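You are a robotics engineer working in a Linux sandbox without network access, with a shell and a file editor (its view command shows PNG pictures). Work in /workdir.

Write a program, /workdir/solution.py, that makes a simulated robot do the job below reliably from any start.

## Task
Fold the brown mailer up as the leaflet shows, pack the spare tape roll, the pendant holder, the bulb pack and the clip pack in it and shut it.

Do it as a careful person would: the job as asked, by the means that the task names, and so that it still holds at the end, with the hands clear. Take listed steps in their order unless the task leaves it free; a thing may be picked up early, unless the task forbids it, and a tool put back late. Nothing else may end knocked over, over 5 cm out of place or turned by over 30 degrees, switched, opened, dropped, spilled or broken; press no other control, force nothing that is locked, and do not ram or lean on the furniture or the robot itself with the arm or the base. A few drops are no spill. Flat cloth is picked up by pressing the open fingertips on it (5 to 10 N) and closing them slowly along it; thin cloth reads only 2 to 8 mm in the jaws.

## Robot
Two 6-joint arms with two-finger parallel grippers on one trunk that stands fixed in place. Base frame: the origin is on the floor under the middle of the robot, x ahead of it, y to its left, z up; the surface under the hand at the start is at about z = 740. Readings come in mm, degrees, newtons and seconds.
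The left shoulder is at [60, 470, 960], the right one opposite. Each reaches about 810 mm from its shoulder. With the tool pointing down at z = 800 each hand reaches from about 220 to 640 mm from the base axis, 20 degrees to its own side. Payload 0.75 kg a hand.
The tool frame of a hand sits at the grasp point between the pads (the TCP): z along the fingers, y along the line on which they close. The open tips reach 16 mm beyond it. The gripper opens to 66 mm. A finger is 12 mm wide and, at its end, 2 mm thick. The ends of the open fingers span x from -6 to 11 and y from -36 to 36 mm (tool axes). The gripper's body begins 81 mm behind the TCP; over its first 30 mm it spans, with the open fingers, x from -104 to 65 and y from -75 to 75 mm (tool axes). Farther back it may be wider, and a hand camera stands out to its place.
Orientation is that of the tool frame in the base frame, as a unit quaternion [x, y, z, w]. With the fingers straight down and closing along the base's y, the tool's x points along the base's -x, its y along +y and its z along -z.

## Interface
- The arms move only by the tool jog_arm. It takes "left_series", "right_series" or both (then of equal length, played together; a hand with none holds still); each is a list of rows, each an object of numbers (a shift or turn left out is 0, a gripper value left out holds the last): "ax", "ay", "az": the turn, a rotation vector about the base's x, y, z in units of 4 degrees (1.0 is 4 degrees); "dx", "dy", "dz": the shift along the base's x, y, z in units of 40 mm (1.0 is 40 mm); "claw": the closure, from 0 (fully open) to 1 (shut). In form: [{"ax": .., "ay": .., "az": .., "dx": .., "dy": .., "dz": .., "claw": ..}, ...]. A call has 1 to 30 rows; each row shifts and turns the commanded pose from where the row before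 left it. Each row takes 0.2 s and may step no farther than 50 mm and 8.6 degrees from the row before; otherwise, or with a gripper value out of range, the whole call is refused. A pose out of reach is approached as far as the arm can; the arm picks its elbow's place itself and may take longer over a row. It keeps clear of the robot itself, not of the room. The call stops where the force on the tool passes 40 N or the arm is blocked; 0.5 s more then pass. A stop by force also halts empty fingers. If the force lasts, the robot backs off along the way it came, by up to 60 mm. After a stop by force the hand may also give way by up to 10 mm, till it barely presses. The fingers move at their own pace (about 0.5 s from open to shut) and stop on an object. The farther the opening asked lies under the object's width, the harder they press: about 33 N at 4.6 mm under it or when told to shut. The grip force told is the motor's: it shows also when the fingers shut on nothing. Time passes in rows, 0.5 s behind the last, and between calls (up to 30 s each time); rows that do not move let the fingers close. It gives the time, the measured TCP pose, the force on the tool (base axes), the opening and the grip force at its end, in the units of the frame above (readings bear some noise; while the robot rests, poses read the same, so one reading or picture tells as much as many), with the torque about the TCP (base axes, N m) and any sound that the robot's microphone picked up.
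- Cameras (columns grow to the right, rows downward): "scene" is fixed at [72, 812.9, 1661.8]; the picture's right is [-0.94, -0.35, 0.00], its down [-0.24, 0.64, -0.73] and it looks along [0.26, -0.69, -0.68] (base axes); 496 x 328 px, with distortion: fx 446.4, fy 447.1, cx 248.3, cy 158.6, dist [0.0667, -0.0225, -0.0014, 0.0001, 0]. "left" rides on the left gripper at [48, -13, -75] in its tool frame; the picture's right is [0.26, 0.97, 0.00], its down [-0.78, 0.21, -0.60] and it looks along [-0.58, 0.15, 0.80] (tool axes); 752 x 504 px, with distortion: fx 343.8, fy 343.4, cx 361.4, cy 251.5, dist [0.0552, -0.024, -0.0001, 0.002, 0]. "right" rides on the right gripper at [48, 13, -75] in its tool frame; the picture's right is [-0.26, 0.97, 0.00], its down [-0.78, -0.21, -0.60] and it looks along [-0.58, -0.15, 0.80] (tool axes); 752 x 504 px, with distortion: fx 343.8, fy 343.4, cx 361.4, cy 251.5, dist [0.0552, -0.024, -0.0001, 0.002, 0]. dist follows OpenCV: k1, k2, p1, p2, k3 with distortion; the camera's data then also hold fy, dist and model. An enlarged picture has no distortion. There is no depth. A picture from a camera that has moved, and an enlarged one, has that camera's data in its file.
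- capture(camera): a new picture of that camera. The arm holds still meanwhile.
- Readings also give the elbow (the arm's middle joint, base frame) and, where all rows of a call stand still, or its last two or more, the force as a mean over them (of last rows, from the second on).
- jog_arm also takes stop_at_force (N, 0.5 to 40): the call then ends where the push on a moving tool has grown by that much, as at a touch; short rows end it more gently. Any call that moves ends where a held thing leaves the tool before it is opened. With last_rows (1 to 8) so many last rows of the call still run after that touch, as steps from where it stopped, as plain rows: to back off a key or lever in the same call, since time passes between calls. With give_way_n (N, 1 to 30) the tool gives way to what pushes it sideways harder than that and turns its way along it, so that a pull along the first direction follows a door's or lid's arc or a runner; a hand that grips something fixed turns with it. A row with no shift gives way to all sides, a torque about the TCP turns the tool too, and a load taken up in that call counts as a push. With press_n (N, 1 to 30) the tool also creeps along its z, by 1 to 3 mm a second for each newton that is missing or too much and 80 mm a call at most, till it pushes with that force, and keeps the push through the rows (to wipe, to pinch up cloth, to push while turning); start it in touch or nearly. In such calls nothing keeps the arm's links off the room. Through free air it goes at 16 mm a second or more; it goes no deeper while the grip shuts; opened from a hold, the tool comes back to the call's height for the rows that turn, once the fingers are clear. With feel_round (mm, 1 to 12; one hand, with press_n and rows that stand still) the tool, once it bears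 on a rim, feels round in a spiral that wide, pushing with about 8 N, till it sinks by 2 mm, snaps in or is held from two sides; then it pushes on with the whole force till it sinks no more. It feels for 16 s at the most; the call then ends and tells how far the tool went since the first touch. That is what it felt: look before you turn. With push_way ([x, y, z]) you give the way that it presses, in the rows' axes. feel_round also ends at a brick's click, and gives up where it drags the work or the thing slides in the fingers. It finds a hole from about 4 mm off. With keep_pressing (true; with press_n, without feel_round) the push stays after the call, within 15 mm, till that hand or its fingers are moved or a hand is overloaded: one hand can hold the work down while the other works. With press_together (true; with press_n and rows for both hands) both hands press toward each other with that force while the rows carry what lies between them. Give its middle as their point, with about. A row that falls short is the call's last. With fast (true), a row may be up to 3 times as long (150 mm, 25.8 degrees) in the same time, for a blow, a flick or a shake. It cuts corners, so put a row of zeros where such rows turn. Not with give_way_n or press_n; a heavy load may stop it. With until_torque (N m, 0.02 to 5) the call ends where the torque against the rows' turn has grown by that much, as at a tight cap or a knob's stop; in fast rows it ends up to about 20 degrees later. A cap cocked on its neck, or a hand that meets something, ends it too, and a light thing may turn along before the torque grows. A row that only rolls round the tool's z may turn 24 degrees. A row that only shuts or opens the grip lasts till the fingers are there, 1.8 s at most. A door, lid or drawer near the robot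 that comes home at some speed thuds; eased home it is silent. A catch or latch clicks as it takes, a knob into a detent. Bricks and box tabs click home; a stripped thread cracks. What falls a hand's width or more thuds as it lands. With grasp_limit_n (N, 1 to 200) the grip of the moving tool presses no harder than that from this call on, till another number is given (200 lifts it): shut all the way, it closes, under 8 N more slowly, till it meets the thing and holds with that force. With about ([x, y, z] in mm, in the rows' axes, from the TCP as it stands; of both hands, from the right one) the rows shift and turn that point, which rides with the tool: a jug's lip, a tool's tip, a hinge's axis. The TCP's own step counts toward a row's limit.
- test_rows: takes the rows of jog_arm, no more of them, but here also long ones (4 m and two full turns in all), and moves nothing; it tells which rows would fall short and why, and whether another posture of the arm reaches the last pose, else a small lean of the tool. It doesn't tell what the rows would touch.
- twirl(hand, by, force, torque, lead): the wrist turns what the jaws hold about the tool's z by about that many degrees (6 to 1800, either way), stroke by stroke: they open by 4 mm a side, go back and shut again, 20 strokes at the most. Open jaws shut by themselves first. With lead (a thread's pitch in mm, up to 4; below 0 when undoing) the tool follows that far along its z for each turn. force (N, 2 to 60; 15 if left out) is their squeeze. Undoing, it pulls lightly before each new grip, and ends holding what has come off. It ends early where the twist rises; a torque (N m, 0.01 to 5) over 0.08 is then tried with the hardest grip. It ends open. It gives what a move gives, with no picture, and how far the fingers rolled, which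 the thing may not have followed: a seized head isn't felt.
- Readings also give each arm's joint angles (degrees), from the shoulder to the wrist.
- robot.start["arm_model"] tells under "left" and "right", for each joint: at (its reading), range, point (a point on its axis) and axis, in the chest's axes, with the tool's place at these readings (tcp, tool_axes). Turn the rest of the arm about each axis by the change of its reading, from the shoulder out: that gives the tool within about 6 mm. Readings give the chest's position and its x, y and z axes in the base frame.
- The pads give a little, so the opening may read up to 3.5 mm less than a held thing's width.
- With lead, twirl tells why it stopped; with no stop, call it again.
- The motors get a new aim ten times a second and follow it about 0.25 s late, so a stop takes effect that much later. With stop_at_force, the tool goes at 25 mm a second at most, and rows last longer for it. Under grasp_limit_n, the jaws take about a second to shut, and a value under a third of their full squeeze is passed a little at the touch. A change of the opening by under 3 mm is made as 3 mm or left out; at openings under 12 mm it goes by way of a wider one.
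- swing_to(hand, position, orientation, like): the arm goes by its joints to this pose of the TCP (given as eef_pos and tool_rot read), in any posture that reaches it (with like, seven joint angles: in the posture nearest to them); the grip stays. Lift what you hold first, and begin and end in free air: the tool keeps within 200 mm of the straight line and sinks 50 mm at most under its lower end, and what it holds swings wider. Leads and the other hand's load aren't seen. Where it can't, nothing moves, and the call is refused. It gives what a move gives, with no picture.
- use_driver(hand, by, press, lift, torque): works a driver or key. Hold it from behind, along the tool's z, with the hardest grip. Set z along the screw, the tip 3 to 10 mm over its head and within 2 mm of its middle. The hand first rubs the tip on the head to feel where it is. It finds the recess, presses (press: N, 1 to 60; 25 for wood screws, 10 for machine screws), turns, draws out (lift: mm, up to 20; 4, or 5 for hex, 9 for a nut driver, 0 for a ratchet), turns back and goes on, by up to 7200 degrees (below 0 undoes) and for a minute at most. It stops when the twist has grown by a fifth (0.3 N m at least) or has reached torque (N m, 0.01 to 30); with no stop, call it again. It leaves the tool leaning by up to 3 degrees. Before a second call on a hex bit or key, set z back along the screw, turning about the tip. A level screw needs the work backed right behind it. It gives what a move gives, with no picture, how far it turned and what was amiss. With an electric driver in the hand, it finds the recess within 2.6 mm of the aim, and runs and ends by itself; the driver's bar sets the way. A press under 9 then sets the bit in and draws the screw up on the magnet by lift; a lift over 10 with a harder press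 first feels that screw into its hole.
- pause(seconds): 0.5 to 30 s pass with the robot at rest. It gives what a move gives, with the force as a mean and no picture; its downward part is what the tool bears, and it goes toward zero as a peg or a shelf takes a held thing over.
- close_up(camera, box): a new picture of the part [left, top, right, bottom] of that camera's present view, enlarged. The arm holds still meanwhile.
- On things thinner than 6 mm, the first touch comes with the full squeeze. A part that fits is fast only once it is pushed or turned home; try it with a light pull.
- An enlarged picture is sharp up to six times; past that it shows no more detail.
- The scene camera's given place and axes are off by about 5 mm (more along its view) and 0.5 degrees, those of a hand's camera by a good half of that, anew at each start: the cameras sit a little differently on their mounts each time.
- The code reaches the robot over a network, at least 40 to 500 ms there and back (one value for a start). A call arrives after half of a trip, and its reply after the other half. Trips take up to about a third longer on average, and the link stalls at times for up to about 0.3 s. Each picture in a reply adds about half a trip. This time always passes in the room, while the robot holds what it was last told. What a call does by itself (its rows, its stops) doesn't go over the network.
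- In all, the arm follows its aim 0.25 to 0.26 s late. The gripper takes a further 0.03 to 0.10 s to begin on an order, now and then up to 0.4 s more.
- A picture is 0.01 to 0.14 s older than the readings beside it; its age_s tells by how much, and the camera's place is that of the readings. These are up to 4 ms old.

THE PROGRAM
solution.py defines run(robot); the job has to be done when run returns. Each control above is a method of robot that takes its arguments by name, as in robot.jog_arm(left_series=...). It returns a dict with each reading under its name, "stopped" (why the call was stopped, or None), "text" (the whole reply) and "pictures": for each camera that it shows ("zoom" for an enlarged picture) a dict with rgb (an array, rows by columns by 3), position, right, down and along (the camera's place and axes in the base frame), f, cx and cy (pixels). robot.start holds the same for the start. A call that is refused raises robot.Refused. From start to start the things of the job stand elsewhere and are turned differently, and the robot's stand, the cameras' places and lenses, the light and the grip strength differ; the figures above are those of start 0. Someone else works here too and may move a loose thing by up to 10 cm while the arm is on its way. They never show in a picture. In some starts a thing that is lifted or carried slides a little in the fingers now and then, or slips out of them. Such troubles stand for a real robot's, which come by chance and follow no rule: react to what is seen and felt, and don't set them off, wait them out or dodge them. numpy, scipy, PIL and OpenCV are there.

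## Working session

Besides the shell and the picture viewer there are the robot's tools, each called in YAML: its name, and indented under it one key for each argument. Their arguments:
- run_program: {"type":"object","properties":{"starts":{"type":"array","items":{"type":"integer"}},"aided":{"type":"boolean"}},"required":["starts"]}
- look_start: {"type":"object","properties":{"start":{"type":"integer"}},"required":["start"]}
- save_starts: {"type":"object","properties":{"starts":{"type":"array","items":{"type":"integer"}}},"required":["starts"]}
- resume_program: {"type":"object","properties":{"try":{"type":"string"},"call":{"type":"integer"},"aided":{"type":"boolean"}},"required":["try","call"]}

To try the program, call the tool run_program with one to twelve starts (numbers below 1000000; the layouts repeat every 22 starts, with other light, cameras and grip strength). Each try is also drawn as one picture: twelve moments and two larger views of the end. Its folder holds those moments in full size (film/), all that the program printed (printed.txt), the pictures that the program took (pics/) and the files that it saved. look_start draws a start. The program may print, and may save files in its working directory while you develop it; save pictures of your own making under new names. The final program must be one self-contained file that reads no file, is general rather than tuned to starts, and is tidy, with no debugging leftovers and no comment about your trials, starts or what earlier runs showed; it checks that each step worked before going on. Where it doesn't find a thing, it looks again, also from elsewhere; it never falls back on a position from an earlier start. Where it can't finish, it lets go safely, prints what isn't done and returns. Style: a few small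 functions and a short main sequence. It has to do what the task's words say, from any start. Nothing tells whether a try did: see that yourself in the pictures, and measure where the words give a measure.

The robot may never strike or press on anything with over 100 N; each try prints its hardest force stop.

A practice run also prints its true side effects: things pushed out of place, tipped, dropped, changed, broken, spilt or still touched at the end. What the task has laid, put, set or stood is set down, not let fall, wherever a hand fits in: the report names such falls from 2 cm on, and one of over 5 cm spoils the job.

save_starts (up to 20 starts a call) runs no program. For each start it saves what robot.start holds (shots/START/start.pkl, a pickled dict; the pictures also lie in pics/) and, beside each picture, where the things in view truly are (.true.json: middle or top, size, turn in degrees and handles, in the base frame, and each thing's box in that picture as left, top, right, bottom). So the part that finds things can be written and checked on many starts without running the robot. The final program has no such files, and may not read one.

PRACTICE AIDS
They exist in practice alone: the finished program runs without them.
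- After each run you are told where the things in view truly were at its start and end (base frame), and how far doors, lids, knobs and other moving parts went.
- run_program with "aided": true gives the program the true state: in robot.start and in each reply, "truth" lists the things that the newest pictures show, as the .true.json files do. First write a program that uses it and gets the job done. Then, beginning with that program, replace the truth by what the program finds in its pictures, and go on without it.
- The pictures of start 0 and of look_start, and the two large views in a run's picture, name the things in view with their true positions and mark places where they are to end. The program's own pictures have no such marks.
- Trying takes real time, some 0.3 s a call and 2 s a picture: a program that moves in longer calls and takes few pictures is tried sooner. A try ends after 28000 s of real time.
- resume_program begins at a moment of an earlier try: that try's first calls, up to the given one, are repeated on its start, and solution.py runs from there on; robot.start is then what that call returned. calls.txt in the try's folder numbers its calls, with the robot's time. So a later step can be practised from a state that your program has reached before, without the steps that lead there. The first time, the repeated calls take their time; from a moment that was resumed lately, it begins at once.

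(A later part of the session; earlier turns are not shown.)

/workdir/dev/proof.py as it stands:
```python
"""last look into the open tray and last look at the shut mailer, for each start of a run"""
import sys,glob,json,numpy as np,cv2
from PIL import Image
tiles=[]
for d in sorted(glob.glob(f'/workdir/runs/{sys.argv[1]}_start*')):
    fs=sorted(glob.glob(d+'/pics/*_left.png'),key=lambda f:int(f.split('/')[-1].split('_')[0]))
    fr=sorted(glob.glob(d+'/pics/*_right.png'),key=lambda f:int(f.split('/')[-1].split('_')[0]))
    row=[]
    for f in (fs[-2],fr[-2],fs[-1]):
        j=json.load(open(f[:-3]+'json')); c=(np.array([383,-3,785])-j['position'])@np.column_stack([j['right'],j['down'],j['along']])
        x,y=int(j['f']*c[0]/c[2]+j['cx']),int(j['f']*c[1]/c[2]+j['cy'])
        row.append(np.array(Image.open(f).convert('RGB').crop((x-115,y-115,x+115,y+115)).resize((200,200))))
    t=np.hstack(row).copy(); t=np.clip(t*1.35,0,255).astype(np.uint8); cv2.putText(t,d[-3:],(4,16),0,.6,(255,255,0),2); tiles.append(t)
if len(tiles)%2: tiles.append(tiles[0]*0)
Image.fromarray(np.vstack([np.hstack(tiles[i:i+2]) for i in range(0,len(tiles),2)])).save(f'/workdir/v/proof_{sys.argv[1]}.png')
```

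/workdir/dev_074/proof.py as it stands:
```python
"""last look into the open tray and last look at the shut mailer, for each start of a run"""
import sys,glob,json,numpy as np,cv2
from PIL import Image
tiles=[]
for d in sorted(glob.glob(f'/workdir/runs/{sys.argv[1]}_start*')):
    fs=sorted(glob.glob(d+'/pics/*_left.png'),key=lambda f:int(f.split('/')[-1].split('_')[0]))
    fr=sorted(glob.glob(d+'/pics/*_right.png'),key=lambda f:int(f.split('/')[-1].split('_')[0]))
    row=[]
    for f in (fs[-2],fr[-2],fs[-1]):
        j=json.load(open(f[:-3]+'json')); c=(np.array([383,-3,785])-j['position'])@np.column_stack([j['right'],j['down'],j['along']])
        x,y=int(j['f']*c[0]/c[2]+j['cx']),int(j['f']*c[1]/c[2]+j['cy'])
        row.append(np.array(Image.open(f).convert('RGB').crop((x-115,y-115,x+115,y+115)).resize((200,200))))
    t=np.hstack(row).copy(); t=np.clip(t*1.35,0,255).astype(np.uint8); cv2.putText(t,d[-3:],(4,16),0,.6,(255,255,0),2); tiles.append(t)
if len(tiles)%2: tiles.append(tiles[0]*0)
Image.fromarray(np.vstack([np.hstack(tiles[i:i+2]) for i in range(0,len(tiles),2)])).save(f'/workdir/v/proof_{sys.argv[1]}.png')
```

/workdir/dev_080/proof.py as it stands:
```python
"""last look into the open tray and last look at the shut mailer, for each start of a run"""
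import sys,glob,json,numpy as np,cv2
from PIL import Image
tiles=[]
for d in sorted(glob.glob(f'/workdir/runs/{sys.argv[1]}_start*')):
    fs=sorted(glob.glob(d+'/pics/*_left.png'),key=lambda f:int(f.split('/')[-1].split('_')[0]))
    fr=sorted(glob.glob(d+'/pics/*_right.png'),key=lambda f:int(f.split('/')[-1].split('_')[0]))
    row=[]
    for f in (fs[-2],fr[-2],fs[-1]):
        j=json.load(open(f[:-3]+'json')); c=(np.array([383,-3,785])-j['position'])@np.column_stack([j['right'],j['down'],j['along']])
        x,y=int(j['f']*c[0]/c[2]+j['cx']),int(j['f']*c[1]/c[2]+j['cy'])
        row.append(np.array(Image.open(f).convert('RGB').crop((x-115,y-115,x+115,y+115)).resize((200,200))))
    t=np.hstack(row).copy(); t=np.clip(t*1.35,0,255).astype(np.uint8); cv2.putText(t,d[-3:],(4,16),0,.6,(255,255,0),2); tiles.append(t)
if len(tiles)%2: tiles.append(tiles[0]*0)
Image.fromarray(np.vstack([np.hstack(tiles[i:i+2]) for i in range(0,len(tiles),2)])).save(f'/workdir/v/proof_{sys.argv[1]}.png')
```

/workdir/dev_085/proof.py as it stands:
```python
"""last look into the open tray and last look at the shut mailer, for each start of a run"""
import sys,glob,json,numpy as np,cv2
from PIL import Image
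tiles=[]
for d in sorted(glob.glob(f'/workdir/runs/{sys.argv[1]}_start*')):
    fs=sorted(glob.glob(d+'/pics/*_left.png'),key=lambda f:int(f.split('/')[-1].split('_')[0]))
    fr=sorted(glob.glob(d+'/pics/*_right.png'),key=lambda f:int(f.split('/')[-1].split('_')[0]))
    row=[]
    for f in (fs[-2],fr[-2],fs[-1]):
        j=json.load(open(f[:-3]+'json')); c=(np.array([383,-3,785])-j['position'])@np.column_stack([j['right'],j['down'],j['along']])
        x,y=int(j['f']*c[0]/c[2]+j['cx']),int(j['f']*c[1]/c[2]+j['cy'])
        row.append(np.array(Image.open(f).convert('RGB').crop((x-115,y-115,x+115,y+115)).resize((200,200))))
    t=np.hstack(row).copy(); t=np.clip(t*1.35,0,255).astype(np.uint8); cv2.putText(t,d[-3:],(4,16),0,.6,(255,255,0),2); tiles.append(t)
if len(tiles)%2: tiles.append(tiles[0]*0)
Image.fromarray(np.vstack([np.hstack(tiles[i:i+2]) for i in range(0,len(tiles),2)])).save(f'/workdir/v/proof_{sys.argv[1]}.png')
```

run_program:
  starts: [311,312,313,314,315,316,317,318,319,320,321]
  aided: false

```text
start 311: the program ran to its end; ended at 1427 s after 922 calls; force stops 0; side effects: none; picture: runs/085_start311/film.png
truly, at the start (base frame, mm): brown mailer middle [339.0, -46.0, 741.0], turned -110.0 degrees; spare tape roll middle [300.0, 248.0, 748.0], turned 7.0 degrees; brown mailer inside top [343.0, -47.0, 743.0], turned -110.0 degrees; pendant holder middle [429.0, 298.0, 756.0], turned -126.0 degrees; bulb pack middle [290.0, -326.0, 755.0], turned -65.0 degrees; clip pack middle [435.0, -323.0, 751.0], turned -53.0 degrees; brown mailer right back ear middle [379.0, -182.0, 741.0], turned to 0.0 degrees (shut 90.0, open 0.0); brown mailer right lid wing middle [464.0, -201.0, 741.0], turned to 0.0 degrees (shut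 90.0, open 0.0); brown mailer right outer wall middle [297.0, -161.0, 741.0], turned to -0.0 degrees (shut 90.0, open 0.0); brown mailer right wall top middle [287.0, -192.0, 741.0], turned to 0.0 degrees (shut 90.0, open 0.0); brown mailer right inner wall middle [276.0, -221.0, 741.0], turned to 0.0 degrees (shut 90.0, open 0.0); brown mailer back wall middle [420.0, -75.0, 741.0], turned to -0.0 degrees (shut 90.0, open 0.0); brown mailer lid middle [498.0, -103.0, 741.0], turned to -0.0 degrees (shut 90.0, open 0.0); brown mailer right front ear middle [221.0, -125.0, 741.0], turned to -0.0 degrees (shut 90.0, open 0.0); brown mailer left front ear middle [299.0, 91.0, 741.0], turned to -0.0 degrees (shut 90.0, open 0.0); brown mailer left wall top middle [391.0, 100.0, 741.0], turned to 0.0 degrees (shut 90.0, open 0.0)
truly, at the end (base frame, mm): brown mailer right wall top middle [393.0, -90.0, 799.0], turned to 92.2 degrees (shut 90.0, open 0.0); brown mailer left wall top middle [383.0, 90.0, 800.0], turned to 88.5 degrees (shut 90.0, open 0.0); brown mailer right outer wall middle [393.0, -93.0, 771.0], turned to 89.5 degrees (shut 90.0, open 0.0); brown mailer right inner wall middle [393.0, -86.0, 771.0], turned to 87.1 degrees (shut 90.0, open 0.0); brown mailer left outer wall middle [383.0, 93.0, 771.0], turned to 89.5 degrees (shut 90.0, open 0.0); brown mailer left lid wing middle [384.0, 80.0, 776.0], turned to 96.0 degrees (shut 90.0, open 0.0)
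truly, parts that move: brown mailer right back ear turns from 90 (shut) to 0 (open) degrees: 0 at the start, -65 to 160.5 on the way, 89.5 at the end; brown mailer right lid wing turns from 90 (shut) to 0 (open) degrees: 0 at the start, 0 to 172 on the way, 96.6 at the end; brown mailer right outer wall turns from 90 (shut) to 0 (open) degrees: -0 at the start, -4.3 to 90.5 on the way, 89.5 at the end; brown mailer right wall top turns from 90 (shut) to 0 (open) degrees: 0 at the start, -4 to 99.3 on the way, 92.2 at the end; brown mailer right inner wall turns from 90 (shut) to 0 (open) degrees: 0 at the start, 0 to 103.2 on the way, 87.1 at the end; brown mailer back wall turns from 90 (shut) to 0 (open) degrees: -0 at the start, -0 to 162.6 on the way, 91.2 at the end; brown mailer lid turns from 90 (shut) to 0 (open) degrees: -0 at the start, -0.4 to 91.2 on the way, 91.2 at the end; brown mailer right front ear turns from 90 (shut) to 0 (open) degrees: -0 at the start, -65 to 172 on the way, 89.5 at the end
The mailer is folded, packed and shut.

start 312: the program ran to its end; ended at 1482 s after 981 calls; force stops 0; side effects: none; picture: runs/085_start312/film.png
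truly, at the start (base frame, mm): brown mailer middle [377.0, -142.0, 741.0], turned -85.0 degrees; spare tape roll middle [355.0, 234.0, 748.0], turned 52.0 degrees; brown mailer inside top [381.0, -141.0, 743.0], turned -85.0 degrees; pendant holder middle [450.0, 220.0, 756.0], turned -118.0 degrees; clip pack middle [486.0, -414.0, 751.0], turned -62.0 degrees; brown mailer right inner wall middle [392.0, -328.0, 741.0], turned to 0.0 degrees (shut 90.0, open 0.0); brown mailer right wall top middle [389.0, -296.0, 741.0], turned to 0.0 degrees (shut 90.0, open 0.0); brown mailer right outer wall middle [387.0, -264.0, 741.0], turned to -0.0 degrees (shut 90.0, open 0.0); brown mailer right back ear middle [470.0, -249.0, 741.0], turned to 0.0 degrees (shut 90.0, open 0.0); brown mailer right front ear middle [302.0, -263.0, 741.0], turned to -0.0 degrees (shut 90.0, open 0.0); brown mailer left front ear middle [284.0, -34.0, 741.0], turned to -0.0 degrees (shut 90.0, open 0.0); brown mailer left wall top middle [364.0, 13.0, 741.0], turned to 0.0 degrees (shut 90.0, open 0.0); brown mailer left inner wall middle [362.0, 45.0, 741.0], turned to 0.0 degrees (shut 90.0, open 0.0); brown mailer left outer wall middle [367.0, -19.0, 741.0], turned to -0.0 degrees (shut 90.0, open 0.0); brown mailer right lid wing middle [555.0, -231.0, 741.0], turned to 0.0 degrees (shut 90.0, open 0.0); brown mailer left back ear middle [451.0, -20.0, 741.0], turned to 0.0 degrees (shut 90.0, open 0.0)
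truly, at the end (base frame, mm): brown mailer right wall top middle [390.0, -97.0, 799.0], turned to 92.5 degrees (shut 90.0, open 0.0); brown mailer left wall top middle [381.0, 84.0, 799.0], turned to 94.9 degrees (shut 90.0, open 0.0); brown mailer right outer wall middle [390.0, -100.0, 771.0], turned to 89.5 degrees (shut 90.0, open 0.0); brown mailer right inner wall middle [390.0, -93.0, 771.0], turned to 86.8 degrees (shut 90.0, open 0.0); brown mailer left outer wall middle [381.0, 87.0, 771.0], turned to 89.6 degrees (shut 90.0, open 0.0); brown mailer left inner wall middle [381.0, 80.0, 770.0], turned to 85.5 degrees (shut 90.0, open 0.0); brown mailer left lid wing middle [382.0, 73.0, 776.0], turned to 95.6 degrees (shut 90.0, open 0.0)
truly, parts that move: brown mailer right inner wall turns from 90 (shut) to 0 (open) degrees: 0 at the start, 0 to 106.4 on the way, 86.8 at the end; brown mailer right wall top turns from 90 (shut) to 0 (open) degrees: 0 at the start, -3.5 to 99.4 on the way, 92.5 at the end; brown mailer right outer wall turns from 90 (shut) to 0 (open) degrees: -0 at the start, -1.8 to 90.5 on the way, 89.5 at the end; brown mailer right back ear turns from 90 (shut) to 0 (open) degrees: 0 at the start, -78.8 to 160.5 on the way, 89.5 at the end; brown mailer right front ear turns from 90 (shut) to 0 (open) degrees: -0 at the start, -50.8 to 172 on the way, 89.5 at the end; brown mailer left front ear turns from 90 (shut) to 0 (open) degrees: -0 at the start, -77 to 169.5 on the way, 89.5 at the end; brown mailer left wall top turns from 90 (shut) to 0 (open) degrees: 0 at the start, 0 to 99.3 on the way, 94.9 at the end; brown mailer left inner wall turns from 90 (shut) to 0 (open) degrees: 0 at the start, 0 to 109.8 on the way, 85.5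 at the end
The mailer is folded, packed and shut.

start 313: the program ran to its end; ended at 1513 s after 1001 calls; force stops 0; side effects: none; picture: runs/085_start313/film.png
truly, at the start (base frame, mm): brown mailer middle [331.0, -2.0, 741.0], turned -116.0 degrees; spare tape roll middle [445.0, 275.0, 748.0], turned 79.0 degrees; brown mailer inside top [335.0, -4.0, 743.0], turned -116.0 degrees; pendant holder middle [525.0, 221.0, 756.0], turned -121.0 degrees; bulb pack middle [325.0, -324.0, 755.0], turned -93.0 degrees; clip pack middle [391.0, -355.0, 751.0], turned -75.0 degrees; brown mailer left front ear middle [305.0, 138.0, 741.0], turned to -0.0 degrees (shut 90.0, open 0.0); brown mailer left outer wall middle [384.0, 108.0, 741.0], turned to -0.0 degrees (shut 90.0, open 0.0); brown mailer left wall top middle [398.0, 137.0, 741.0], turned to 0.0 degrees (shut 90.0, open 0.0); brown mailer left inner wall middle [412.0, 166.0, 741.0], turned to 0.0 degrees (shut 90.0, open 0.0); brown mailer front wall middle [254.0, 35.0, 741.0], turned to 0.0 degrees (shut 90.0, open 0.0); brown mailer left back ear middle [457.0, 64.0, 741.0], turned to 0.0 degrees (shut 90.0, open 0.0); brown mailer right back ear middle [357.0, -142.0, 741.0], turned to 0.0 degrees (shut 90.0, open 0.0); brown mailer right wall top middle [264.0, -142.0, 741.0], turned to 0.0 degrees (shut 90.0, open 0.0); brown mailer right outer wall middle [278.0, -113.0, 741.0], turned to -0.0 degrees (shut 90.0, open 0.0); brown mailer right inner wall middle [250.0, -171.0, 741.0], turned to 0.0 degrees (shut 90.0, open 0.0)
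truly, at the end (base frame, mm): brown mailer right wall top middle [379.0, -95.0, 799.0], turned to 92.3 degrees (shut 90.0, open 0.0); brown mailer left wall top middle [371.0, 85.0, 800.0], turned to 86.8 degrees (shut 90.0, open 0.0); brown mailer right outer wall middle [379.0, -98.0, 771.0], turned to 89.5 degrees (shut 90.0, open 0.0); brown mailer right inner wall middle [378.0, -91.0, 771.0], turned to 87.0 degrees (shut 90.0, open 0.0); brown mailer left outer wall middle [371.0, 88.0, 771.0], turned to 89.5 degrees (shut 90.0, open 0.0); brown mailer left inner wall middle [371.0, 81.0, 771.0], turned to 92.5 degrees (shut 90.0, open 0.0); brown mailer left lid wing middle [372.0, 75.0, 776.0], turned to 95.9 degrees (shut 90.0, open 0.0)
truly, parts that move: brown mailer left front ear turns from 90 (shut) to 0 (open) degrees: -0 at the start, -74.5 to 167.3 on the way, 89.5 at the end; brown mailer left outer wall turns from 90 (shut) to 0 (open) degrees: -0 at the start, -0.3 to 90.4 on the way, 89.5 at the end; brown mailer left wall top turns from 90 (shut) to 0 (open) degrees: 0 at the start, 0 to 94.8 on the way, 86.8 at the end; brown mailer left inner wall turns from 90 (shut) to 0 (open) degrees: 0 at the start, 0 to 109.8 on the way, 92.5 at the end; brown mailer front wall turns from 90 (shut) to 0 (open) degrees: 0 at the start, 0 to 161.4 on the way, 89.3 at the end; brown mailer left back ear turns from 90 (shut) to 0 (open) degrees: 0 at the start, -78.8 to 156.4 on the way, 89.5 at the end; brown mailer right back ear turns from 90 (shut) to 0 (open) degrees: 0 at the start, -45.1 to 155.9 on the way, 89.5 at the end; brown mailer right wall top turns from 90 (shut) to 0 (open) degrees: 0 at the start, -3.3 to 98.7 on the way, 92.3 at the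 end
The mailer is folded, packed and shut.

start 314: the program ran to its end; ended at 1497 s after 993 calls; force stops 0; side effects: none; picture: runs/085_start314/film.png
truly, at the start (base frame, mm): brown mailer middle [333.0, -27.0, 741.0], turned -75.0 degrees; spare tape roll middle [299.0, 341.0, 748.0], turned 41.0 degrees; brown mailer inside top [337.0, -26.0, 743.0], turned -75.0 degrees; pendant holder middle [492.0, 252.0, 756.0], turned -58.0 degrees; bulb pack middle [277.0, -307.0, 755.0], turned -54.0 degrees; clip pack middle [507.0, -306.0, 751.0], turned -88.0 degrees; brown mailer left inner wall middle [286.0, 154.0, 741.0], turned to 0.0 degrees (shut 90.0, open 0.0); brown mailer left wall top middle [294.0, 123.0, 741.0], turned to 0.0 degrees (shut 90.0, open 0.0); brown mailer left outer wall middle [302.0, 91.0, 741.0], turned to -0.0 degrees (shut 90.0, open 0.0); brown mailer right outer wall middle [364.0, -146.0, 741.0], turned to -0.0 degrees (shut 90.0, open 0.0); brown mailer right front ear middle [280.0, -159.0, 741.0], turned to -0.0 degrees (shut 90.0, open 0.0); brown mailer left back ear middle [385.0, 105.0, 741.0], turned to 0.0 degrees (shut 90.0, open 0.0); brown mailer right wall top middle [372.0, -177.0, 741.0], turned to 0.0 degrees (shut 90.0, open 0.0); brown mailer right inner wall middle [380.0, -208.0, 741.0], turned to 0.0 degrees (shut 90.0, open 0.0); brown mailer right back ear middle [443.0, -117.0, 741.0], turned to 0.0 degrees (shut 90.0, open 0.0); brown mailer left front ear middle [222.0, 63.0, 741.0], turned to -0.0 degrees (shut 90.0, open 0.0)
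truly, at the end (base frame, mm): brown mailer left wall top middle [379.0, 92.0, 799.0], turned to 94.9 degrees (shut 90.0, open 0.0); brown mailer right wall top middle [386.0, -88.0, 799.0], turned to 91.9 degrees (shut 90.0, open 0.0); brown mailer left outer wall middle [379.0, 95.0, 771.0], turned to 89.6 degrees (shut 90.0, open 0.0); brown mailer right outer wall middle [386.0, -92.0, 771.0], turned to 89.5 degrees (shut 90.0, open 0.0); brown mailer left inner wall middle [380.0, 89.0, 770.0], turned to 85.2 degrees (shut 90.0, open 0.0); brown mailer right inner wall middle [386.0, -84.0, 771.0], turned to 87.4 degrees (shut 90.0, open 0.0); brown mailer left lid wing middle [380.0, 82.0, 776.0], turned to 95.7 degrees (shut 90.0, open 0.0)
truly, parts that move: brown mailer left inner wall turns from 90 (shut) to 0 (open) degrees: 0 at the start, 0 to 109.5 on the way, 85.2 at the end; brown mailer left wall top turns from 90 (shut) to 0 (open) degrees: 0 at the start, 0 to 99.5 on the way, 94.9 at the end; brown mailer left outer wall turns from 90 (shut) to 0 (open) degrees: -0 at the start, -1.8 to 90.4 on the way, 89.6 at the end; brown mailer right outer wall turns from 90 (shut) to 0 (open) degrees: -0 at the start, -3.2 to 90.5 on the way, 89.5 at the end; brown mailer right front ear turns from 90 (shut) to 0 (open) degrees: -0 at the start, -48.3 to 172 on the way, 89.5 at the end; brown mailer left back ear turns from 90 (shut) to 0 (open) degrees: 0 at the start, -78.8 to 167.7 on the way, 89.5 at the end; brown mailer right wall top turns from 90 (shut) to 0 (open) degrees: 0 at the start, -4 to 98.9 on the way, 91.9 at the end; brown mailer right inner wall turns from 90 (shut) to 0 (open) degrees: 0 at the start, 0 to 107.4 on the way, 87.4 at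 the end
The mailer is folded, packed and shut.

start 315: the program ran to its end; ended at 1680 s after 970 calls; force stops 0; side effects: none; picture: runs/085_start315/film.png
truly, at the start (base frame, mm): brown mailer middle [347.0, -49.0, 741.0], turned -111.0 degrees; spare tape roll middle [432.0, 273.0, 748.0], turned 16.0 degrees; brown mailer inside top [351.0, -50.0, 743.0], turned -111.0 degrees; pendant holder middle [310.0, 228.0, 756.0], turned -81.0 degrees; bulb pack middle [345.0, -287.0, 755.0], turned -111.0 degrees; clip pack middle [419.0, -302.0, 751.0], turned -86.0 degrees; brown mailer right back ear middle [384.0, -186.0, 741.0], turned to 0.0 degrees (shut 90.0, open 0.0); brown mailer right lid wing middle [469.0, -207.0, 741.0], turned to 0.0 degrees (shut 90.0, open 0.0); brown mailer left front ear middle [310.0, 88.0, 741.0], turned to -0.0 degrees (shut 90.0, open 0.0); brown mailer left wall top middle [403.0, 95.0, 741.0], turned to 0.0 degrees (shut 90.0, open 0.0); brown mailer left inner wall middle [414.0, 125.0, 741.0], turned to 0.0 degrees (shut 90.0, open 0.0); brown mailer right wall top middle [292.0, -194.0, 741.0], turned to 0.0 degrees (shut 90.0, open 0.0); brown mailer right outer wall middle [303.0, -163.0, 741.0], turned to -0.0 degrees (shut 90.0, open 0.0); brown mailer left outer wall middle [391.0, 65.0, 741.0], turned to -0.0 degrees (shut 90.0, open 0.0); brown mailer right inner wall middle [280.0, -223.0, 741.0], turned to 0.0 degrees (shut 90.0, open 0.0); brown mailer back wall middle [427.0, -80.0, 741.0], turned to -0.0 degrees (shut 90.0, open 0.0)
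truly, at the end (base frame, mm): brown mailer right wall top middle [393.0, -95.0, 799.0], turned to 92.6 degrees (shut 90.0, open 0.0); brown mailer left wall top middle [385.0, 86.0, 800.0], turned to 88.2 degrees (shut 90.0, open 0.0); brown mailer right outer wall middle [393.0, -98.0, 771.0], turned to 89.5 degrees (shut 90.0, open 0.0); brown mailer left outer wall middle [385.0, 89.0, 771.0], turned to 89.5 degrees (shut 90.0, open 0.0); brown mailer right inner wall middle [392.0, -91.0, 771.0], turned to 86.7 degrees (shut 90.0, open 0.0); brown mailer left lid wing middle [386.0, 75.0, 776.0], turned to 96.4 degrees (shut 90.0, open 0.0)
truly, parts that move: brown mailer right back ear turns from 90 (shut) to 0 (open) degrees: 0 at the start, -45.2 to 159.8 on the way, 89.5 at the end; brown mailer right lid wing turns from 90 (shut) to 0 (open) degrees: 0 at the start, -0.1 to 172 on the way, 96.5 at the end; brown mailer left front ear turns from 90 (shut) to 0 (open) degrees: -0 at the start, -75.7 to 166.2 on the way, 89.5 at the end; brown mailer left wall top turns from 90 (shut) to 0 (open) degrees: 0 at the start, 0 to 97.7 on the way, 88.2 at the end; brown mailer left inner wall turns from 90 (shut) to 0 (open) degrees: 0 at the start, 0 to 109.3 on the way, 91.1 at the end; brown mailer right wall top turns from 90 (shut) to 0 (open) degrees: 0 at the start, -4.5 to 99.1 on the way, 92.6 at the end; brown mailer right outer wall turns from 90 (shut) to 0 (open) degrees: -0 at the start, -3.7 to 90.4 on the way, 89.5 at the end; brown mailer left outer wall turns from 90 (shut) to 0 (open) degrees: -0 at the start, -0.6 to 90.4 on the way, 89.5 at the end
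The mailer is folded, packed and shut.

start 316: the program ran to its end; ended at 1904 s after 960 calls; force stops 0; side effects: none; picture: runs/085_start316/film.png
truly, at the start (base frame, mm): brown mailer middle [358.0, -41.0, 741.0], turned -124.0 degrees; spare tape roll middle [303.0, 340.0, 748.0], turned 47.0 degrees; brown mailer inside top [361.0, -43.0, 743.0], turned -124.0 degrees; pendant holder middle [512.0, 288.0, 756.0], turned -108.0 degrees; bulb pack middle [329.0, -311.0, 755.0], turned -111.0 degrees; clip pack middle [406.0, -312.0, 751.0], turned -90.0 degrees; brown mailer left front ear middle [352.0, 101.0, 741.0], turned to -0.0 degrees (shut 90.0, open 0.0); brown mailer right back ear middle [364.0, -183.0, 741.0], turned to 0.0 degrees (shut 90.0, open 0.0); brown mailer left inner wall middle [462.0, 114.0, 741.0], turned to 0.0 degrees (shut 90.0, open 0.0); brown mailer left wall top middle [444.0, 88.0, 741.0], turned to 0.0 degrees (shut 90.0, open 0.0); brown mailer left outer wall middle [426.0, 61.0, 741.0], turned to -0.0 degrees (shut 90.0, open 0.0); brown mailer right lid wing middle [443.0, -221.0, 741.0], turned to 0.0 degrees (shut 90.0, open 0.0); brown mailer right outer wall middle [290.0, -143.0, 741.0], turned to -0.0 degrees (shut 90.0, open 0.0); brown mailer right wall top middle [272.0, -170.0, 741.0], turned to 0.0 degrees (shut 90.0, open 0.0); brown mailer back wall middle [429.0, -89.0, 741.0], turned to -0.0 degrees (shut 90.0, open 0.0); brown mailer right inner wall middle [255.0, -196.0, 741.0], turned to 0.0 degrees (shut 90.0, open 0.0)
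truly, at the end (base frame, mm): brown mailer right wall top middle [380.0, -94.0, 799.0], turned to 92.3 degrees (shut 90.0, open 0.0); brown mailer left wall top middle [372.0, 86.0, 800.0], turned to 86.9 degrees (shut 90.0, open 0.0); brown mailer right outer wall middle [380.0, -97.0, 771.0], turned to 89.5 degrees (shut 90.0, open 0.0); brown mailer left outer wall middle [372.0, 90.0, 771.0], turned to 89.5 degrees (shut 90.0, open 0.0); brown mailer right inner wall middle [380.0, -90.0, 771.0], turned to 87.0 degrees (shut 90.0, open 0.0); brown mailer left inner wall middle [372.0, 83.0, 771.0], turned to 92.5 degrees (shut 90.0, open 0.0); brown mailer left lid wing middle [373.0, 75.0, 776.0], turned to 97.8 degrees (shut 90.0, open 0.0)
truly, parts that move: brown mailer left front ear turns from 90 (shut) to 0 (open) degrees: -0 at the start, -74.3 to 171.1 on the way, 89.5 at the end; brown mailer right back ear turns from 90 (shut) to 0 (open) degrees: 0 at the start, -64.5 to 158.6 on the way, 89.5 at the end; brown mailer left inner wall turns from 90 (shut) to 0 (open) degrees: 0 at the start, 0 to 110.2 on the way, 92.5 at the end; brown mailer left wall top turns from 90 (shut) to 0 (open) degrees: 0 at the start, 0 to 99.5 on the way, 86.9 at the end; brown mailer left outer wall turns from 90 (shut) to 0 (open) degrees: -0 at the start, -1.8 to 90.4 on the way, 89.5 at the end; brown mailer right lid wing turns from 90 (shut) to 0 (open) degrees: 0 at the start, 0 to 172 on the way, 97.5 at the end; brown mailer right outer wall turns from 90 (shut) to 0 (open) degrees: -0 at the start, -3.1 to 90.4 on the way, 89.5 at the end; brown mailer right wall top turns from 90 (shut) to 0 (open) degrees: 0 at the start, -3.5 to 99.1 on the way, 92.3 at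 the end
The mailer is folded, packed and shut.

start 317: the program ran to its end; ended at 1667 s after 1055 calls; force stops 1, the hardest at 40 N; side effects: none; picture: runs/085_start317/film.png
truly, at the start (base frame, mm): brown mailer middle [353.0, -7.0, 741.0], turned -67.0 degrees; spare tape roll middle [281.0, 275.0, 748.0], turned 51.0 degrees; brown mailer inside top [357.0, -5.0, 743.0], turned -67.0 degrees; pendant holder middle [553.0, 310.0, 756.0], turned -114.0 degrees; bulb pack middle [392.0, -300.0, 755.0], turned -95.0 degrees; clip pack middle [468.0, -333.0, 751.0], turned -51.0 degrees; brown mailer left back ear middle [386.0, 132.0, 741.0], turned to 0.0 degrees (shut 90.0, open 0.0); brown mailer left wall top middle [293.0, 136.0, 741.0], turned to 0.0 degrees (shut 90.0, open 0.0); brown mailer left inner wall middle [280.0, 165.0, 741.0], turned to 0.0 degrees (shut 90.0, open 0.0); brown mailer left lid wing middle [470.0, 155.0, 741.0], turned to 0.0 degrees (shut 90.0, open 0.0); brown mailer left outer wall middle [305.0, 106.0, 741.0], turned to -0.0 degrees (shut 90.0, open 0.0); brown mailer right front ear middle [320.0, -145.0, 741.0], turned to -0.0 degrees (shut 90.0, open 0.0); brown mailer back wall middle [432.0, 27.0, 741.0], turned to -0.0 degrees (shut 90.0, open 0.0); brown mailer right outer wall middle [401.0, -120.0, 741.0], turned to -0.0 degrees (shut 90.0, open 0.0); brown mailer right wall top middle [413.0, -149.0, 741.0], turned to 0.0 degrees (shut 90.0, open 0.0); brown mailer lid middle [509.0, 59.0, 741.0], turned to -0.0 degrees (shut 90.0, open 0.0)
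truly, at the end (base frame, mm): brown mailer right wall top middle [380.0, -90.0, 799.0], turned to 92.4 degrees (shut 90.0, open 0.0); brown mailer left wall top middle [371.0, 90.0, 800.0], turned to 87.2 degrees (shut 90.0, open 0.0); brown mailer right outer wall middle [380.0, -93.0, 771.0], turned to 89.5 degrees (shut 90.0, open 0.0); brown mailer left outer wall middle [370.0, 94.0, 771.0], turned to 89.5 degrees (shut 90.0, open 0.0); brown mailer right inner wall middle [380.0, -86.0, 771.0], turned to 86.9 degrees (shut 90.0, open 0.0); brown mailer left inner wall middle [371.0, 87.0, 771.0], turned to 92.0 degrees (shut 90.0, open 0.0); brown mailer left lid wing middle [371.0, 80.0, 776.0], turned to 95.8 degrees (shut 90.0, open 0.0)
truly, parts that move: brown mailer left back ear turns from 90 (shut) to 0 (open) degrees: 0 at the start, -78.8 to 162 on the way, 89.5 at the end; brown mailer left wall top turns from 90 (shut) to 0 (open) degrees: 0 at the start, 0 to 99 on the way, 87.2 at the end; brown mailer left inner wall turns from 90 (shut) to 0 (open) degrees: 0 at the start, 0 to 108.1 on the way, 92 at the end; brown mailer left lid wing turns from 90 (shut) to 0 (open) degrees: 0 at the start, -0.3 to 172 on the way, 95.8 at the end; brown mailer left outer wall turns from 90 (shut) to 0 (open) degrees: -0 at the start, -0.9 to 90.4 on the way, 89.5 at the end; brown mailer right front ear turns from 90 (shut) to 0 (open) degrees: -0 at the start, -68.6 to 172 on the way, 89.5 at the end; brown mailer back wall turns from 90 (shut) to 0 (open) degrees: -0 at the start, -0 to 162.7 on the way, 91.2 at the end; brown mailer right outer wall turns from 90 (shut) to 0 (open) degrees: -0 at the start, -1.1 to 90.4 on the way, 89.5 at the end
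folding the back wall: a move was stopped: stopped in row 3 (right hand): the force on the tool passed its limit at 40 N (the readings are from after the stop); the commanded pose is now the measured one
The mailer is folded, packed and shut.

start 318: the program ran to its end; ended at 1996 s after 986 calls; force stops 0; side effects: none; picture: runs/085_start318/film.png
truly, at the start (base frame, mm): brown mailer middle [369.0, -35.0, 741.0], turned -116.0 degrees; spare tape roll middle [446.0, 261.0, 748.0], turned 64.0 degrees; brown mailer inside top [373.0, -37.0, 743.0], turned -116.0 degrees; pendant holder middle [536.0, 221.0, 756.0], turned -60.0 degrees; bulb pack middle [261.0, -312.0, 755.0], turned -85.0 degrees; clip pack middle [404.0, -287.0, 751.0], turned -84.0 degrees; brown mailer left front ear middle [343.0, 105.0, 741.0], turned to -0.0 degrees (shut 90.0, open 0.0); brown mailer right outer wall middle [316.0, -146.0, 741.0], turned to -0.0 degrees (shut 90.0, open 0.0); brown mailer left outer wall middle [422.0, 75.0, 741.0], turned to -0.0 degrees (shut 90.0, open 0.0); brown mailer right wall top middle [302.0, -175.0, 741.0], turned to 0.0 degrees (shut 90.0, open 0.0); brown mailer left wall top middle [436.0, 104.0, 741.0], turned to 0.0 degrees (shut 90.0, open 0.0); brown mailer front wall middle [292.0, 2.0, 741.0], turned to 0.0 degrees (shut 90.0, open 0.0); brown mailer right inner wall middle [288.0, -203.0, 741.0], turned to 0.0 degrees (shut 90.0, open 0.0); brown mailer right back ear middle [395.0, -175.0, 741.0], turned to 0.0 degrees (shut 90.0, open 0.0); brown mailer left inner wall middle [450.0, 133.0, 741.0], turned to 0.0 degrees (shut 90.0, open 0.0); brown mailer right front ear middle [243.0, -102.0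, 741.0], turned to -0.0 degrees (shut 90.0, open 0.0)
truly, at the end (base frame, mm): brown mailer right wall top middle [385.0, -92.0, 799.0], turned to 92.2 degrees (shut 90.0, open 0.0); brown mailer left wall top middle [376.0, 88.0, 800.0], turned to 88.5 degrees (shut 90.0, open 0.0); brown mailer right outer wall middle [385.0, -95.0, 771.0], turned to 89.5 degrees (shut 90.0, open 0.0); brown mailer right inner wall middle [385.0, -88.0, 771.0], turned to 87.1 degrees (shut 90.0, open 0.0); brown mailer left outer wall middle [376.0, 92.0, 771.0], turned to 89.5 degrees (shut 90.0, open 0.0); brown mailer left lid wing middle [377.0, 77.0, 776.0], turned to 98.2 degrees (shut 90.0, open 0.0)
truly, parts that move: brown mailer left front ear turns from 90 (shut) to 0 (open) degrees: -0 at the start, -75.2 to 169.4 on the way, 89.5 at the end; brown mailer right outer wall turns from 90 (shut) to 0 (open) degrees: -0 at the start, -3.6 to 90.5 on the way, 89.5 at the end; brown mailer left outer wall turns from 90 (shut) to 0 (open) degrees: -0 at the start, -0.3 to 90.4 on the way, 89.5 at the end; brown mailer right wall top turns from 90 (shut) to 0 (open) degrees: 0 at the start, -4.5 to 98.9 on the way, 92.2 at the end; brown mailer left wall top turns from 90 (shut) to 0 (open) degrees: 0 at the start, 0 to 98.8 on the way, 88.5 at the end; brown mailer front wall turns from 90 (shut) to 0 (open) degrees: 0 at the start, 0 to 161.6 on the way, 89.4 at the end; brown mailer right inner wall turns from 90 (shut) to 0 (open) degrees: 0 at the start, 0 to 107.8 on the way, 87.1 at the end; brown mailer right back ear turns from 90 (shut) to 0 (open) degrees: 0 at the start, -78.8 to 153.6 on the way, 89.5 at the end
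The mailer is folded, packed and shut.

start 319: the program ran to its end; ended at 1717 s after 946 calls; force stops 0; side effects: none; picture: runs/085_start319/film.png
truly, at the start (base frame, mm): brown mailer middle [341.0, 20.0, 741.0], turned -68.0 degrees; spare tape roll middle [438.0, 314.0, 748.0], turned 45.0 degrees; brown mailer inside top [345.0, 22.0, 743.0], turned -68.0 degrees; pendant holder middle [567.0, 281.0, 756.0], turned -67.0 degrees; bulb pack middle [416.0, -295.0, 755.0], turned -118.0 degrees; clip pack middle [532.0, -299.0, 751.0], turned -57.0 degrees; brown mailer right front ear middle [306.0, -118.0, 741.0], turned to -0.0 degrees (shut 90.0, open 0.0); brown mailer right outer wall middle [387.0, -93.0, 741.0], turned to -0.0 degrees (shut 90.0, open 0.0); brown mailer right wall top middle [399.0, -123.0, 741.0], turned to 0.0 degrees (shut 90.0, open 0.0); brown mailer right inner wall middle [411.0, -153.0, 741.0], turned to 0.0 degrees (shut 90.0, open 0.0); brown mailer left outer wall middle [295.0, 134.0, 741.0], turned to -0.0 degrees (shut 90.0, open 0.0); brown mailer left wall top middle [283.0, 164.0, 741.0], turned to 0.0 degrees (shut 90.0, open 0.0); brown mailer left back ear middle [376.0, 158.0, 741.0], turned to 0.0 degrees (shut 90.0, open 0.0); brown mailer left inner wall middle [271.0, 193.0, 741.0], turned to 0.0 degrees (shut 90.0, open 0.0); brown mailer front wall middle [262.0, -12.0, 741.0], turned to 0.0 degrees (shut 90.0, open 0.0); brown mailer left front ear middle [220.0, 95.0, 741.0], turned to -0.0 degrees (shut 90.0, open 0.0)
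truly, at the end (base frame, mm): brown mailer right wall top middle [382.0, -98.0, 799.0], turned to 91.6 degrees (shut 90.0, open 0.0); brown mailer left wall top middle [378.0, 83.0, 799.0], turned to 93.0 degrees (shut 90.0, open 0.0); brown mailer right outer wall middle [382.0, -101.0, 771.0], turned to 89.5 degrees (shut 90.0, open 0.0); brown mailer right inner wall middle [382.0, -94.0, 771.0], turned to 87.7 degrees (shut 90.0, open 0.0); brown mailer left outer wall middle [378.0, 86.0, 771.0], turned to 89.5 degrees (shut 90.0, open 0.0); brown mailer left inner wall middle [379.0, 79.0, 771.0], turned to 86.2 degrees (shut 90.0, open 0.0); brown mailer left lid wing middle [379.0, 72.0, 776.0], turned to 97.2 degrees (shut 90.0, open 0.0)
truly, parts that move: brown mailer right front ear turns from 90 (shut) to 0 (open) degrees: -0 at the start, -67.3 to 172 on the way, 89.5 at the end; brown mailer right outer wall turns from 90 (shut) to 0 (open) degrees: -0 at the start, -3.7 to 90.4 on the way, 89.5 at the end; brown mailer right wall top turns from 90 (shut) to 0 (open) degrees: 0 at the start, -3.9 to 98.6 on the way, 91.6 at the end; brown mailer right inner wall turns from 90 (shut) to 0 (open) degrees: 0 at the start, 0 to 106.6 on the way, 87.7 at the end; brown mailer left outer wall turns from 90 (shut) to 0 (open) degrees: -0 at the start, -2 to 90.4 on the way, 89.5 at the end; brown mailer left wall top turns from 90 (shut) to 0 (open) degrees: 0 at the start, 0 to 98.9 on the way, 93 at the end; brown mailer left back ear turns from 90 (shut) to 0 (open) degrees: 0 at the start, -78.8 to 167.2 on the way, 89.5 at the end; brown mailer left inner wall turns from 90 (shut) to 0 (open) degrees: 0 at the start, 0 to 106.6 on the way, 86.2 at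 the end
The mailer is folded, packed and shut.

start 320: the program ran to its end; ended at 1527 s after 920 calls; force stops 0; side effects: none; picture: runs/085_start320/film.png
truly, at the start (base frame, mm): brown mailer middle [327.0, -6.0, 741.0], turned -95.0 degrees; spare tape roll middle [378.0, 311.0, 748.0], turned 45.0 degrees; brown mailer inside top [331.0, -7.0, 743.0], turned -95.0 degrees; pendant holder middle [467.0, 268.0, 756.0], turned -91.0 degrees; bulb pack middle [318.0, -304.0, 755.0], turned -64.0 degrees; clip pack middle [446.0, -303.0, 751.0], turned -118.0 degrees; brown mailer right back ear middle [402.0, -128.0, 741.0], turned to 0.0 degrees (shut 90.0, open 0.0); brown mailer left inner wall middle [342.0, 180.0, 741.0], turned to 0.0 degrees (shut 90.0, open 0.0); brown mailer left wall top middle [340.0, 148.0, 741.0], turned to 0.0 degrees (shut 90.0, open 0.0); brown mailer right wall top middle [315.0, -161.0, 741.0], turned to 0.0 degrees (shut 90.0, open 0.0); brown mailer right outer wall middle [317.0, -128.0, 741.0], turned to -0.0 degrees (shut 90.0, open 0.0); brown mailer left outer wall middle [337.0, 116.0, 741.0], turned to -0.0 degrees (shut 90.0, open 0.0); brown mailer left back ear middle [420.0, 101.0, 741.0], turned to 0.0 degrees (shut 90.0, open 0.0); brown mailer right inner wall middle [312.0, -192.0, 741.0], turned to 0.0 degrees (shut 90.0, open 0.0); brown mailer right lid wing middle [489.0, -123.0, 741.0], turned to 0.0 degrees (shut 90.0, open 0.0); brown mailer left lid wing middle [505.0, 83.0, 741.0], turned to 0.0 degrees (shut 90.0, open 0.0)
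truly, at the end (base frame, mm): brown mailer right wall top middle [382.0, -99.0, 799.0], turned to 92.6 degrees (shut 90.0, open 0.0); brown mailer left wall top middle [376.0, 81.0, 800.0], turned to 88.1 degrees (shut 90.0, open 0.0); brown mailer right outer wall middle [382.0, -102.0, 771.0], turned to 89.5 degrees (shut 90.0, open 0.0); brown mailer right inner wall middle [381.0, -95.0, 771.0], turned to 86.6 degrees (shut 90.0, open 0.0); brown mailer left outer wall middle [376.0, 85.0, 771.0], turned to 89.5 degrees (shut 90.0, open 0.0); brown mailer right lid wing middle [382.0, -88.0, 776.0], turned to 96.2 degrees (shut 90.0, open 0.0); brown mailer left inner wall middle [377.0, 78.0, 771.0], turned to 91.2 degrees (shut 90.0, open 0.0); brown mailer left lid wing middle [377.0, 71.0, 776.0], turned to 96.1 degrees (shut 90.0, open 0.0)
truly, parts that move: brown mailer right back ear turns from 90 (shut) to 0 (open) degrees: 0 at the start, -45.1 to 159.4 on the way, 89.5 at the end; brown mailer left inner wall turns from 90 (shut) to 0 (open) degrees: 0 at the start, 0 to 109.4 on the way, 91.2 at the end; brown mailer left wall top turns from 90 (shut) to 0 (open) degrees: 0 at the start, -0.1 to 98.2 on the way, 88.1 at the end; brown mailer right wall top turns from 90 (shut) to 0 (open) degrees: 0 at the start, -3.7 to 98.6 on the way, 92.6 at the end; brown mailer right outer wall turns from 90 (shut) to 0 (open) degrees: -0 at the start, -3.8 to 90.4 on the way, 89.5 at the end; brown mailer left outer wall turns from 90 (shut) to 0 (open) degrees: -0 at the start, -0.1 to 90.4 on the way, 89.5 at the end; brown mailer left back ear turns from 90 (shut) to 0 (open) degrees: 0 at the start, -78.8 to 158.2 on the way, 89.5 at the end; brown mailer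 right inner wall turns from 90 (shut) to 0 (open) degrees: 0 at the start, 0 to 106.6 on the way, 86.6 at the end
The mailer is folded, packed and shut.

start 321: the program ran to its end; ended at 1528 s after 979 calls; force stops 0; side effects: none; picture: runs/085_start321/film.png
truly, at the start (base frame, mm): brown mailer middle [342.0, -2.0, 741.0], turned -79.0 degrees; spare tape roll middle [335.0, 346.0, 748.0], turned 62.0 degrees; brown mailer inside top [346.0, -1.0, 743.0], turned -79.0 degrees; pendant holder middle [542.0, 233.0, 756.0], turned -69.0 degrees; bulb pack middle [413.0, -310.0, 755.0], turned -80.0 degrees; clip pack middle [509.0, -315.0, 751.0], turned -84.0 degrees; brown mailer left wall top middle [313.0, 150.0, 741.0], turned to 0.0 degrees (shut 90.0, open 0.0); brown mailer left outer wall middle [319.0, 118.0, 741.0], turned to -0.0 degrees (shut 90.0, open 0.0); brown mailer left inner wall middle [307.0, 181.0, 741.0], turned to 0.0 degrees (shut 90.0, open 0.0); brown mailer left back ear middle [403.0, 127.0, 741.0], turned to 0.0 degrees (shut 90.0, open 0.0); brown mailer left front ear middle [238.0, 95.0, 741.0], turned to -0.0 degrees (shut 90.0, open 0.0); brown mailer right front ear middle [282.0, -131.0, 741.0], turned to -0.0 degrees (shut 90.0, open 0.0); brown mailer right wall top middle [372.0, -154.0, 741.0], turned to 0.0 degrees (shut 90.0, open 0.0); brown mailer right outer wall middle [366.0, -122.0, 741.0], turned to -0.0 degrees (shut 90.0, open 0.0); brown mailer right inner wall middle [378.0, -185.0, 741.0], turned to 0.0 degrees (shut 90.0, open 0.0); brown mailer back wall middle [427.0, 14.0, 741.0], turned to -0.0 degrees (shut 90.0, open 0.0)
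truly, at the end (base frame, mm): brown mailer right wall top middle [377.0, -95.0, 799.0], turned to 92.6 degrees (shut 90.0, open 0.0); brown mailer left wall top middle [370.0, 85.0, 800.0], turned to 88.4 degrees (shut 90.0, open 0.0); brown mailer right outer wall middle [377.0, -98.0, 771.0], turned to 89.5 degrees (shut 90.0, open 0.0); brown mailer right inner wall middle [376.0, -91.0, 771.0], turned to 86.7 degrees (shut 90.0, open 0.0); brown mailer left outer wall middle [369.0, 89.0, 771.0], turned to 89.5 degrees (shut 90.0, open 0.0); brown mailer left inner wall middle [370.0, 81.0, 771.0], turned to 90.9 degrees (shut 90.0, open 0.0); brown mailer left lid wing middle [370.0, 74.0, 776.0], turned to 97.2 degrees (shut 90.0, open 0.0)
truly, parts that move: brown mailer left wall top turns from 90 (shut) to 0 (open) degrees: 0 at the start, 0 to 98.7 on the way, 88.4 at the end; brown mailer left outer wall turns from 90 (shut) to 0 (open) degrees: -0 at the start, -0.5 to 90.4 on the way, 89.5 at the end; brown mailer left inner wall turns from 90 (shut) to 0 (open) degrees: 0 at the start, -0.1 to 109 on the way, 90.9 at the end; brown mailer left back ear turns from 90 (shut) to 0 (open) degrees: 0 at the start, -78.8 to 161.4 on the way, 89.5 at the end; brown mailer left front ear turns from 90 (shut) to 0 (open) degrees: -0 at the start, -76.2 to 170.7 on the way, 89.5 at the end; brown mailer right front ear turns from 90 (shut) to 0 (open) degrees: -0 at the start, -48.6 to 172 on the way, 89.5 at the end; brown mailer right wall top turns from 90 (shut) to 0 (open) degrees: 0 at the start, -3.6 to 99.2 on the way, 92.6 at the end; brown mailer right outer wall turns from 90 (shut) to 0 (open) degrees: -0 at the start, -3.3 to 90.4 on the way,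 89.5 at the end
The mailer is folded, packed and shut.
```

```bash
cd /workdir; python3 dev/proof.py 085; cat runs/085_start317/printed.txt; ls runs/085_start317/pics | grep png | sort -n | sed -n 40,90p | tr '\n' ' '; grep -n -v -E "jog_arm$|swing_to$|capture$|pause$" runs/085_start317/calls.txt | head; ls runs/085_start317
```

```text
folding the back wall: a move was stopped: stopped in row 3 (right hand): the force on the tool passed its limit at 40 N (the readings are from after the stop); the commanded pose is now the measured one
The mailer is folded, packed and shut.
243_right.png 261_left.png 264_right.png 302_left.png 305_right.png 324_left.png 327_right.png 346_left.png 350_right.png 393_left.png 423_left.png 426_right.png 445_left.png 448_right.png 465_left.png 468_right.png 510_left.png 539_left.png 543_right.png 594_left.png 597_right.png 648_left.png 651_right.png 678_left.png 681_right.png 710_left.png 738_left.png 741_right.png 756_left.png 759_right.png 788_right.png 819_left.png 822_right.png 837_left.png 840_right.png 863_left.png 866_right.png 872_left.png 891_left.png 894_right.png 900_left.png 920_left.png 923_right.png 929_right.png 949_left.png 952_right.png 958_right.png 978_left.png 981_right.png 1010_left.png 1013_right.png calls.txt
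film
film.png
pics
printed.txt
solution.py
```

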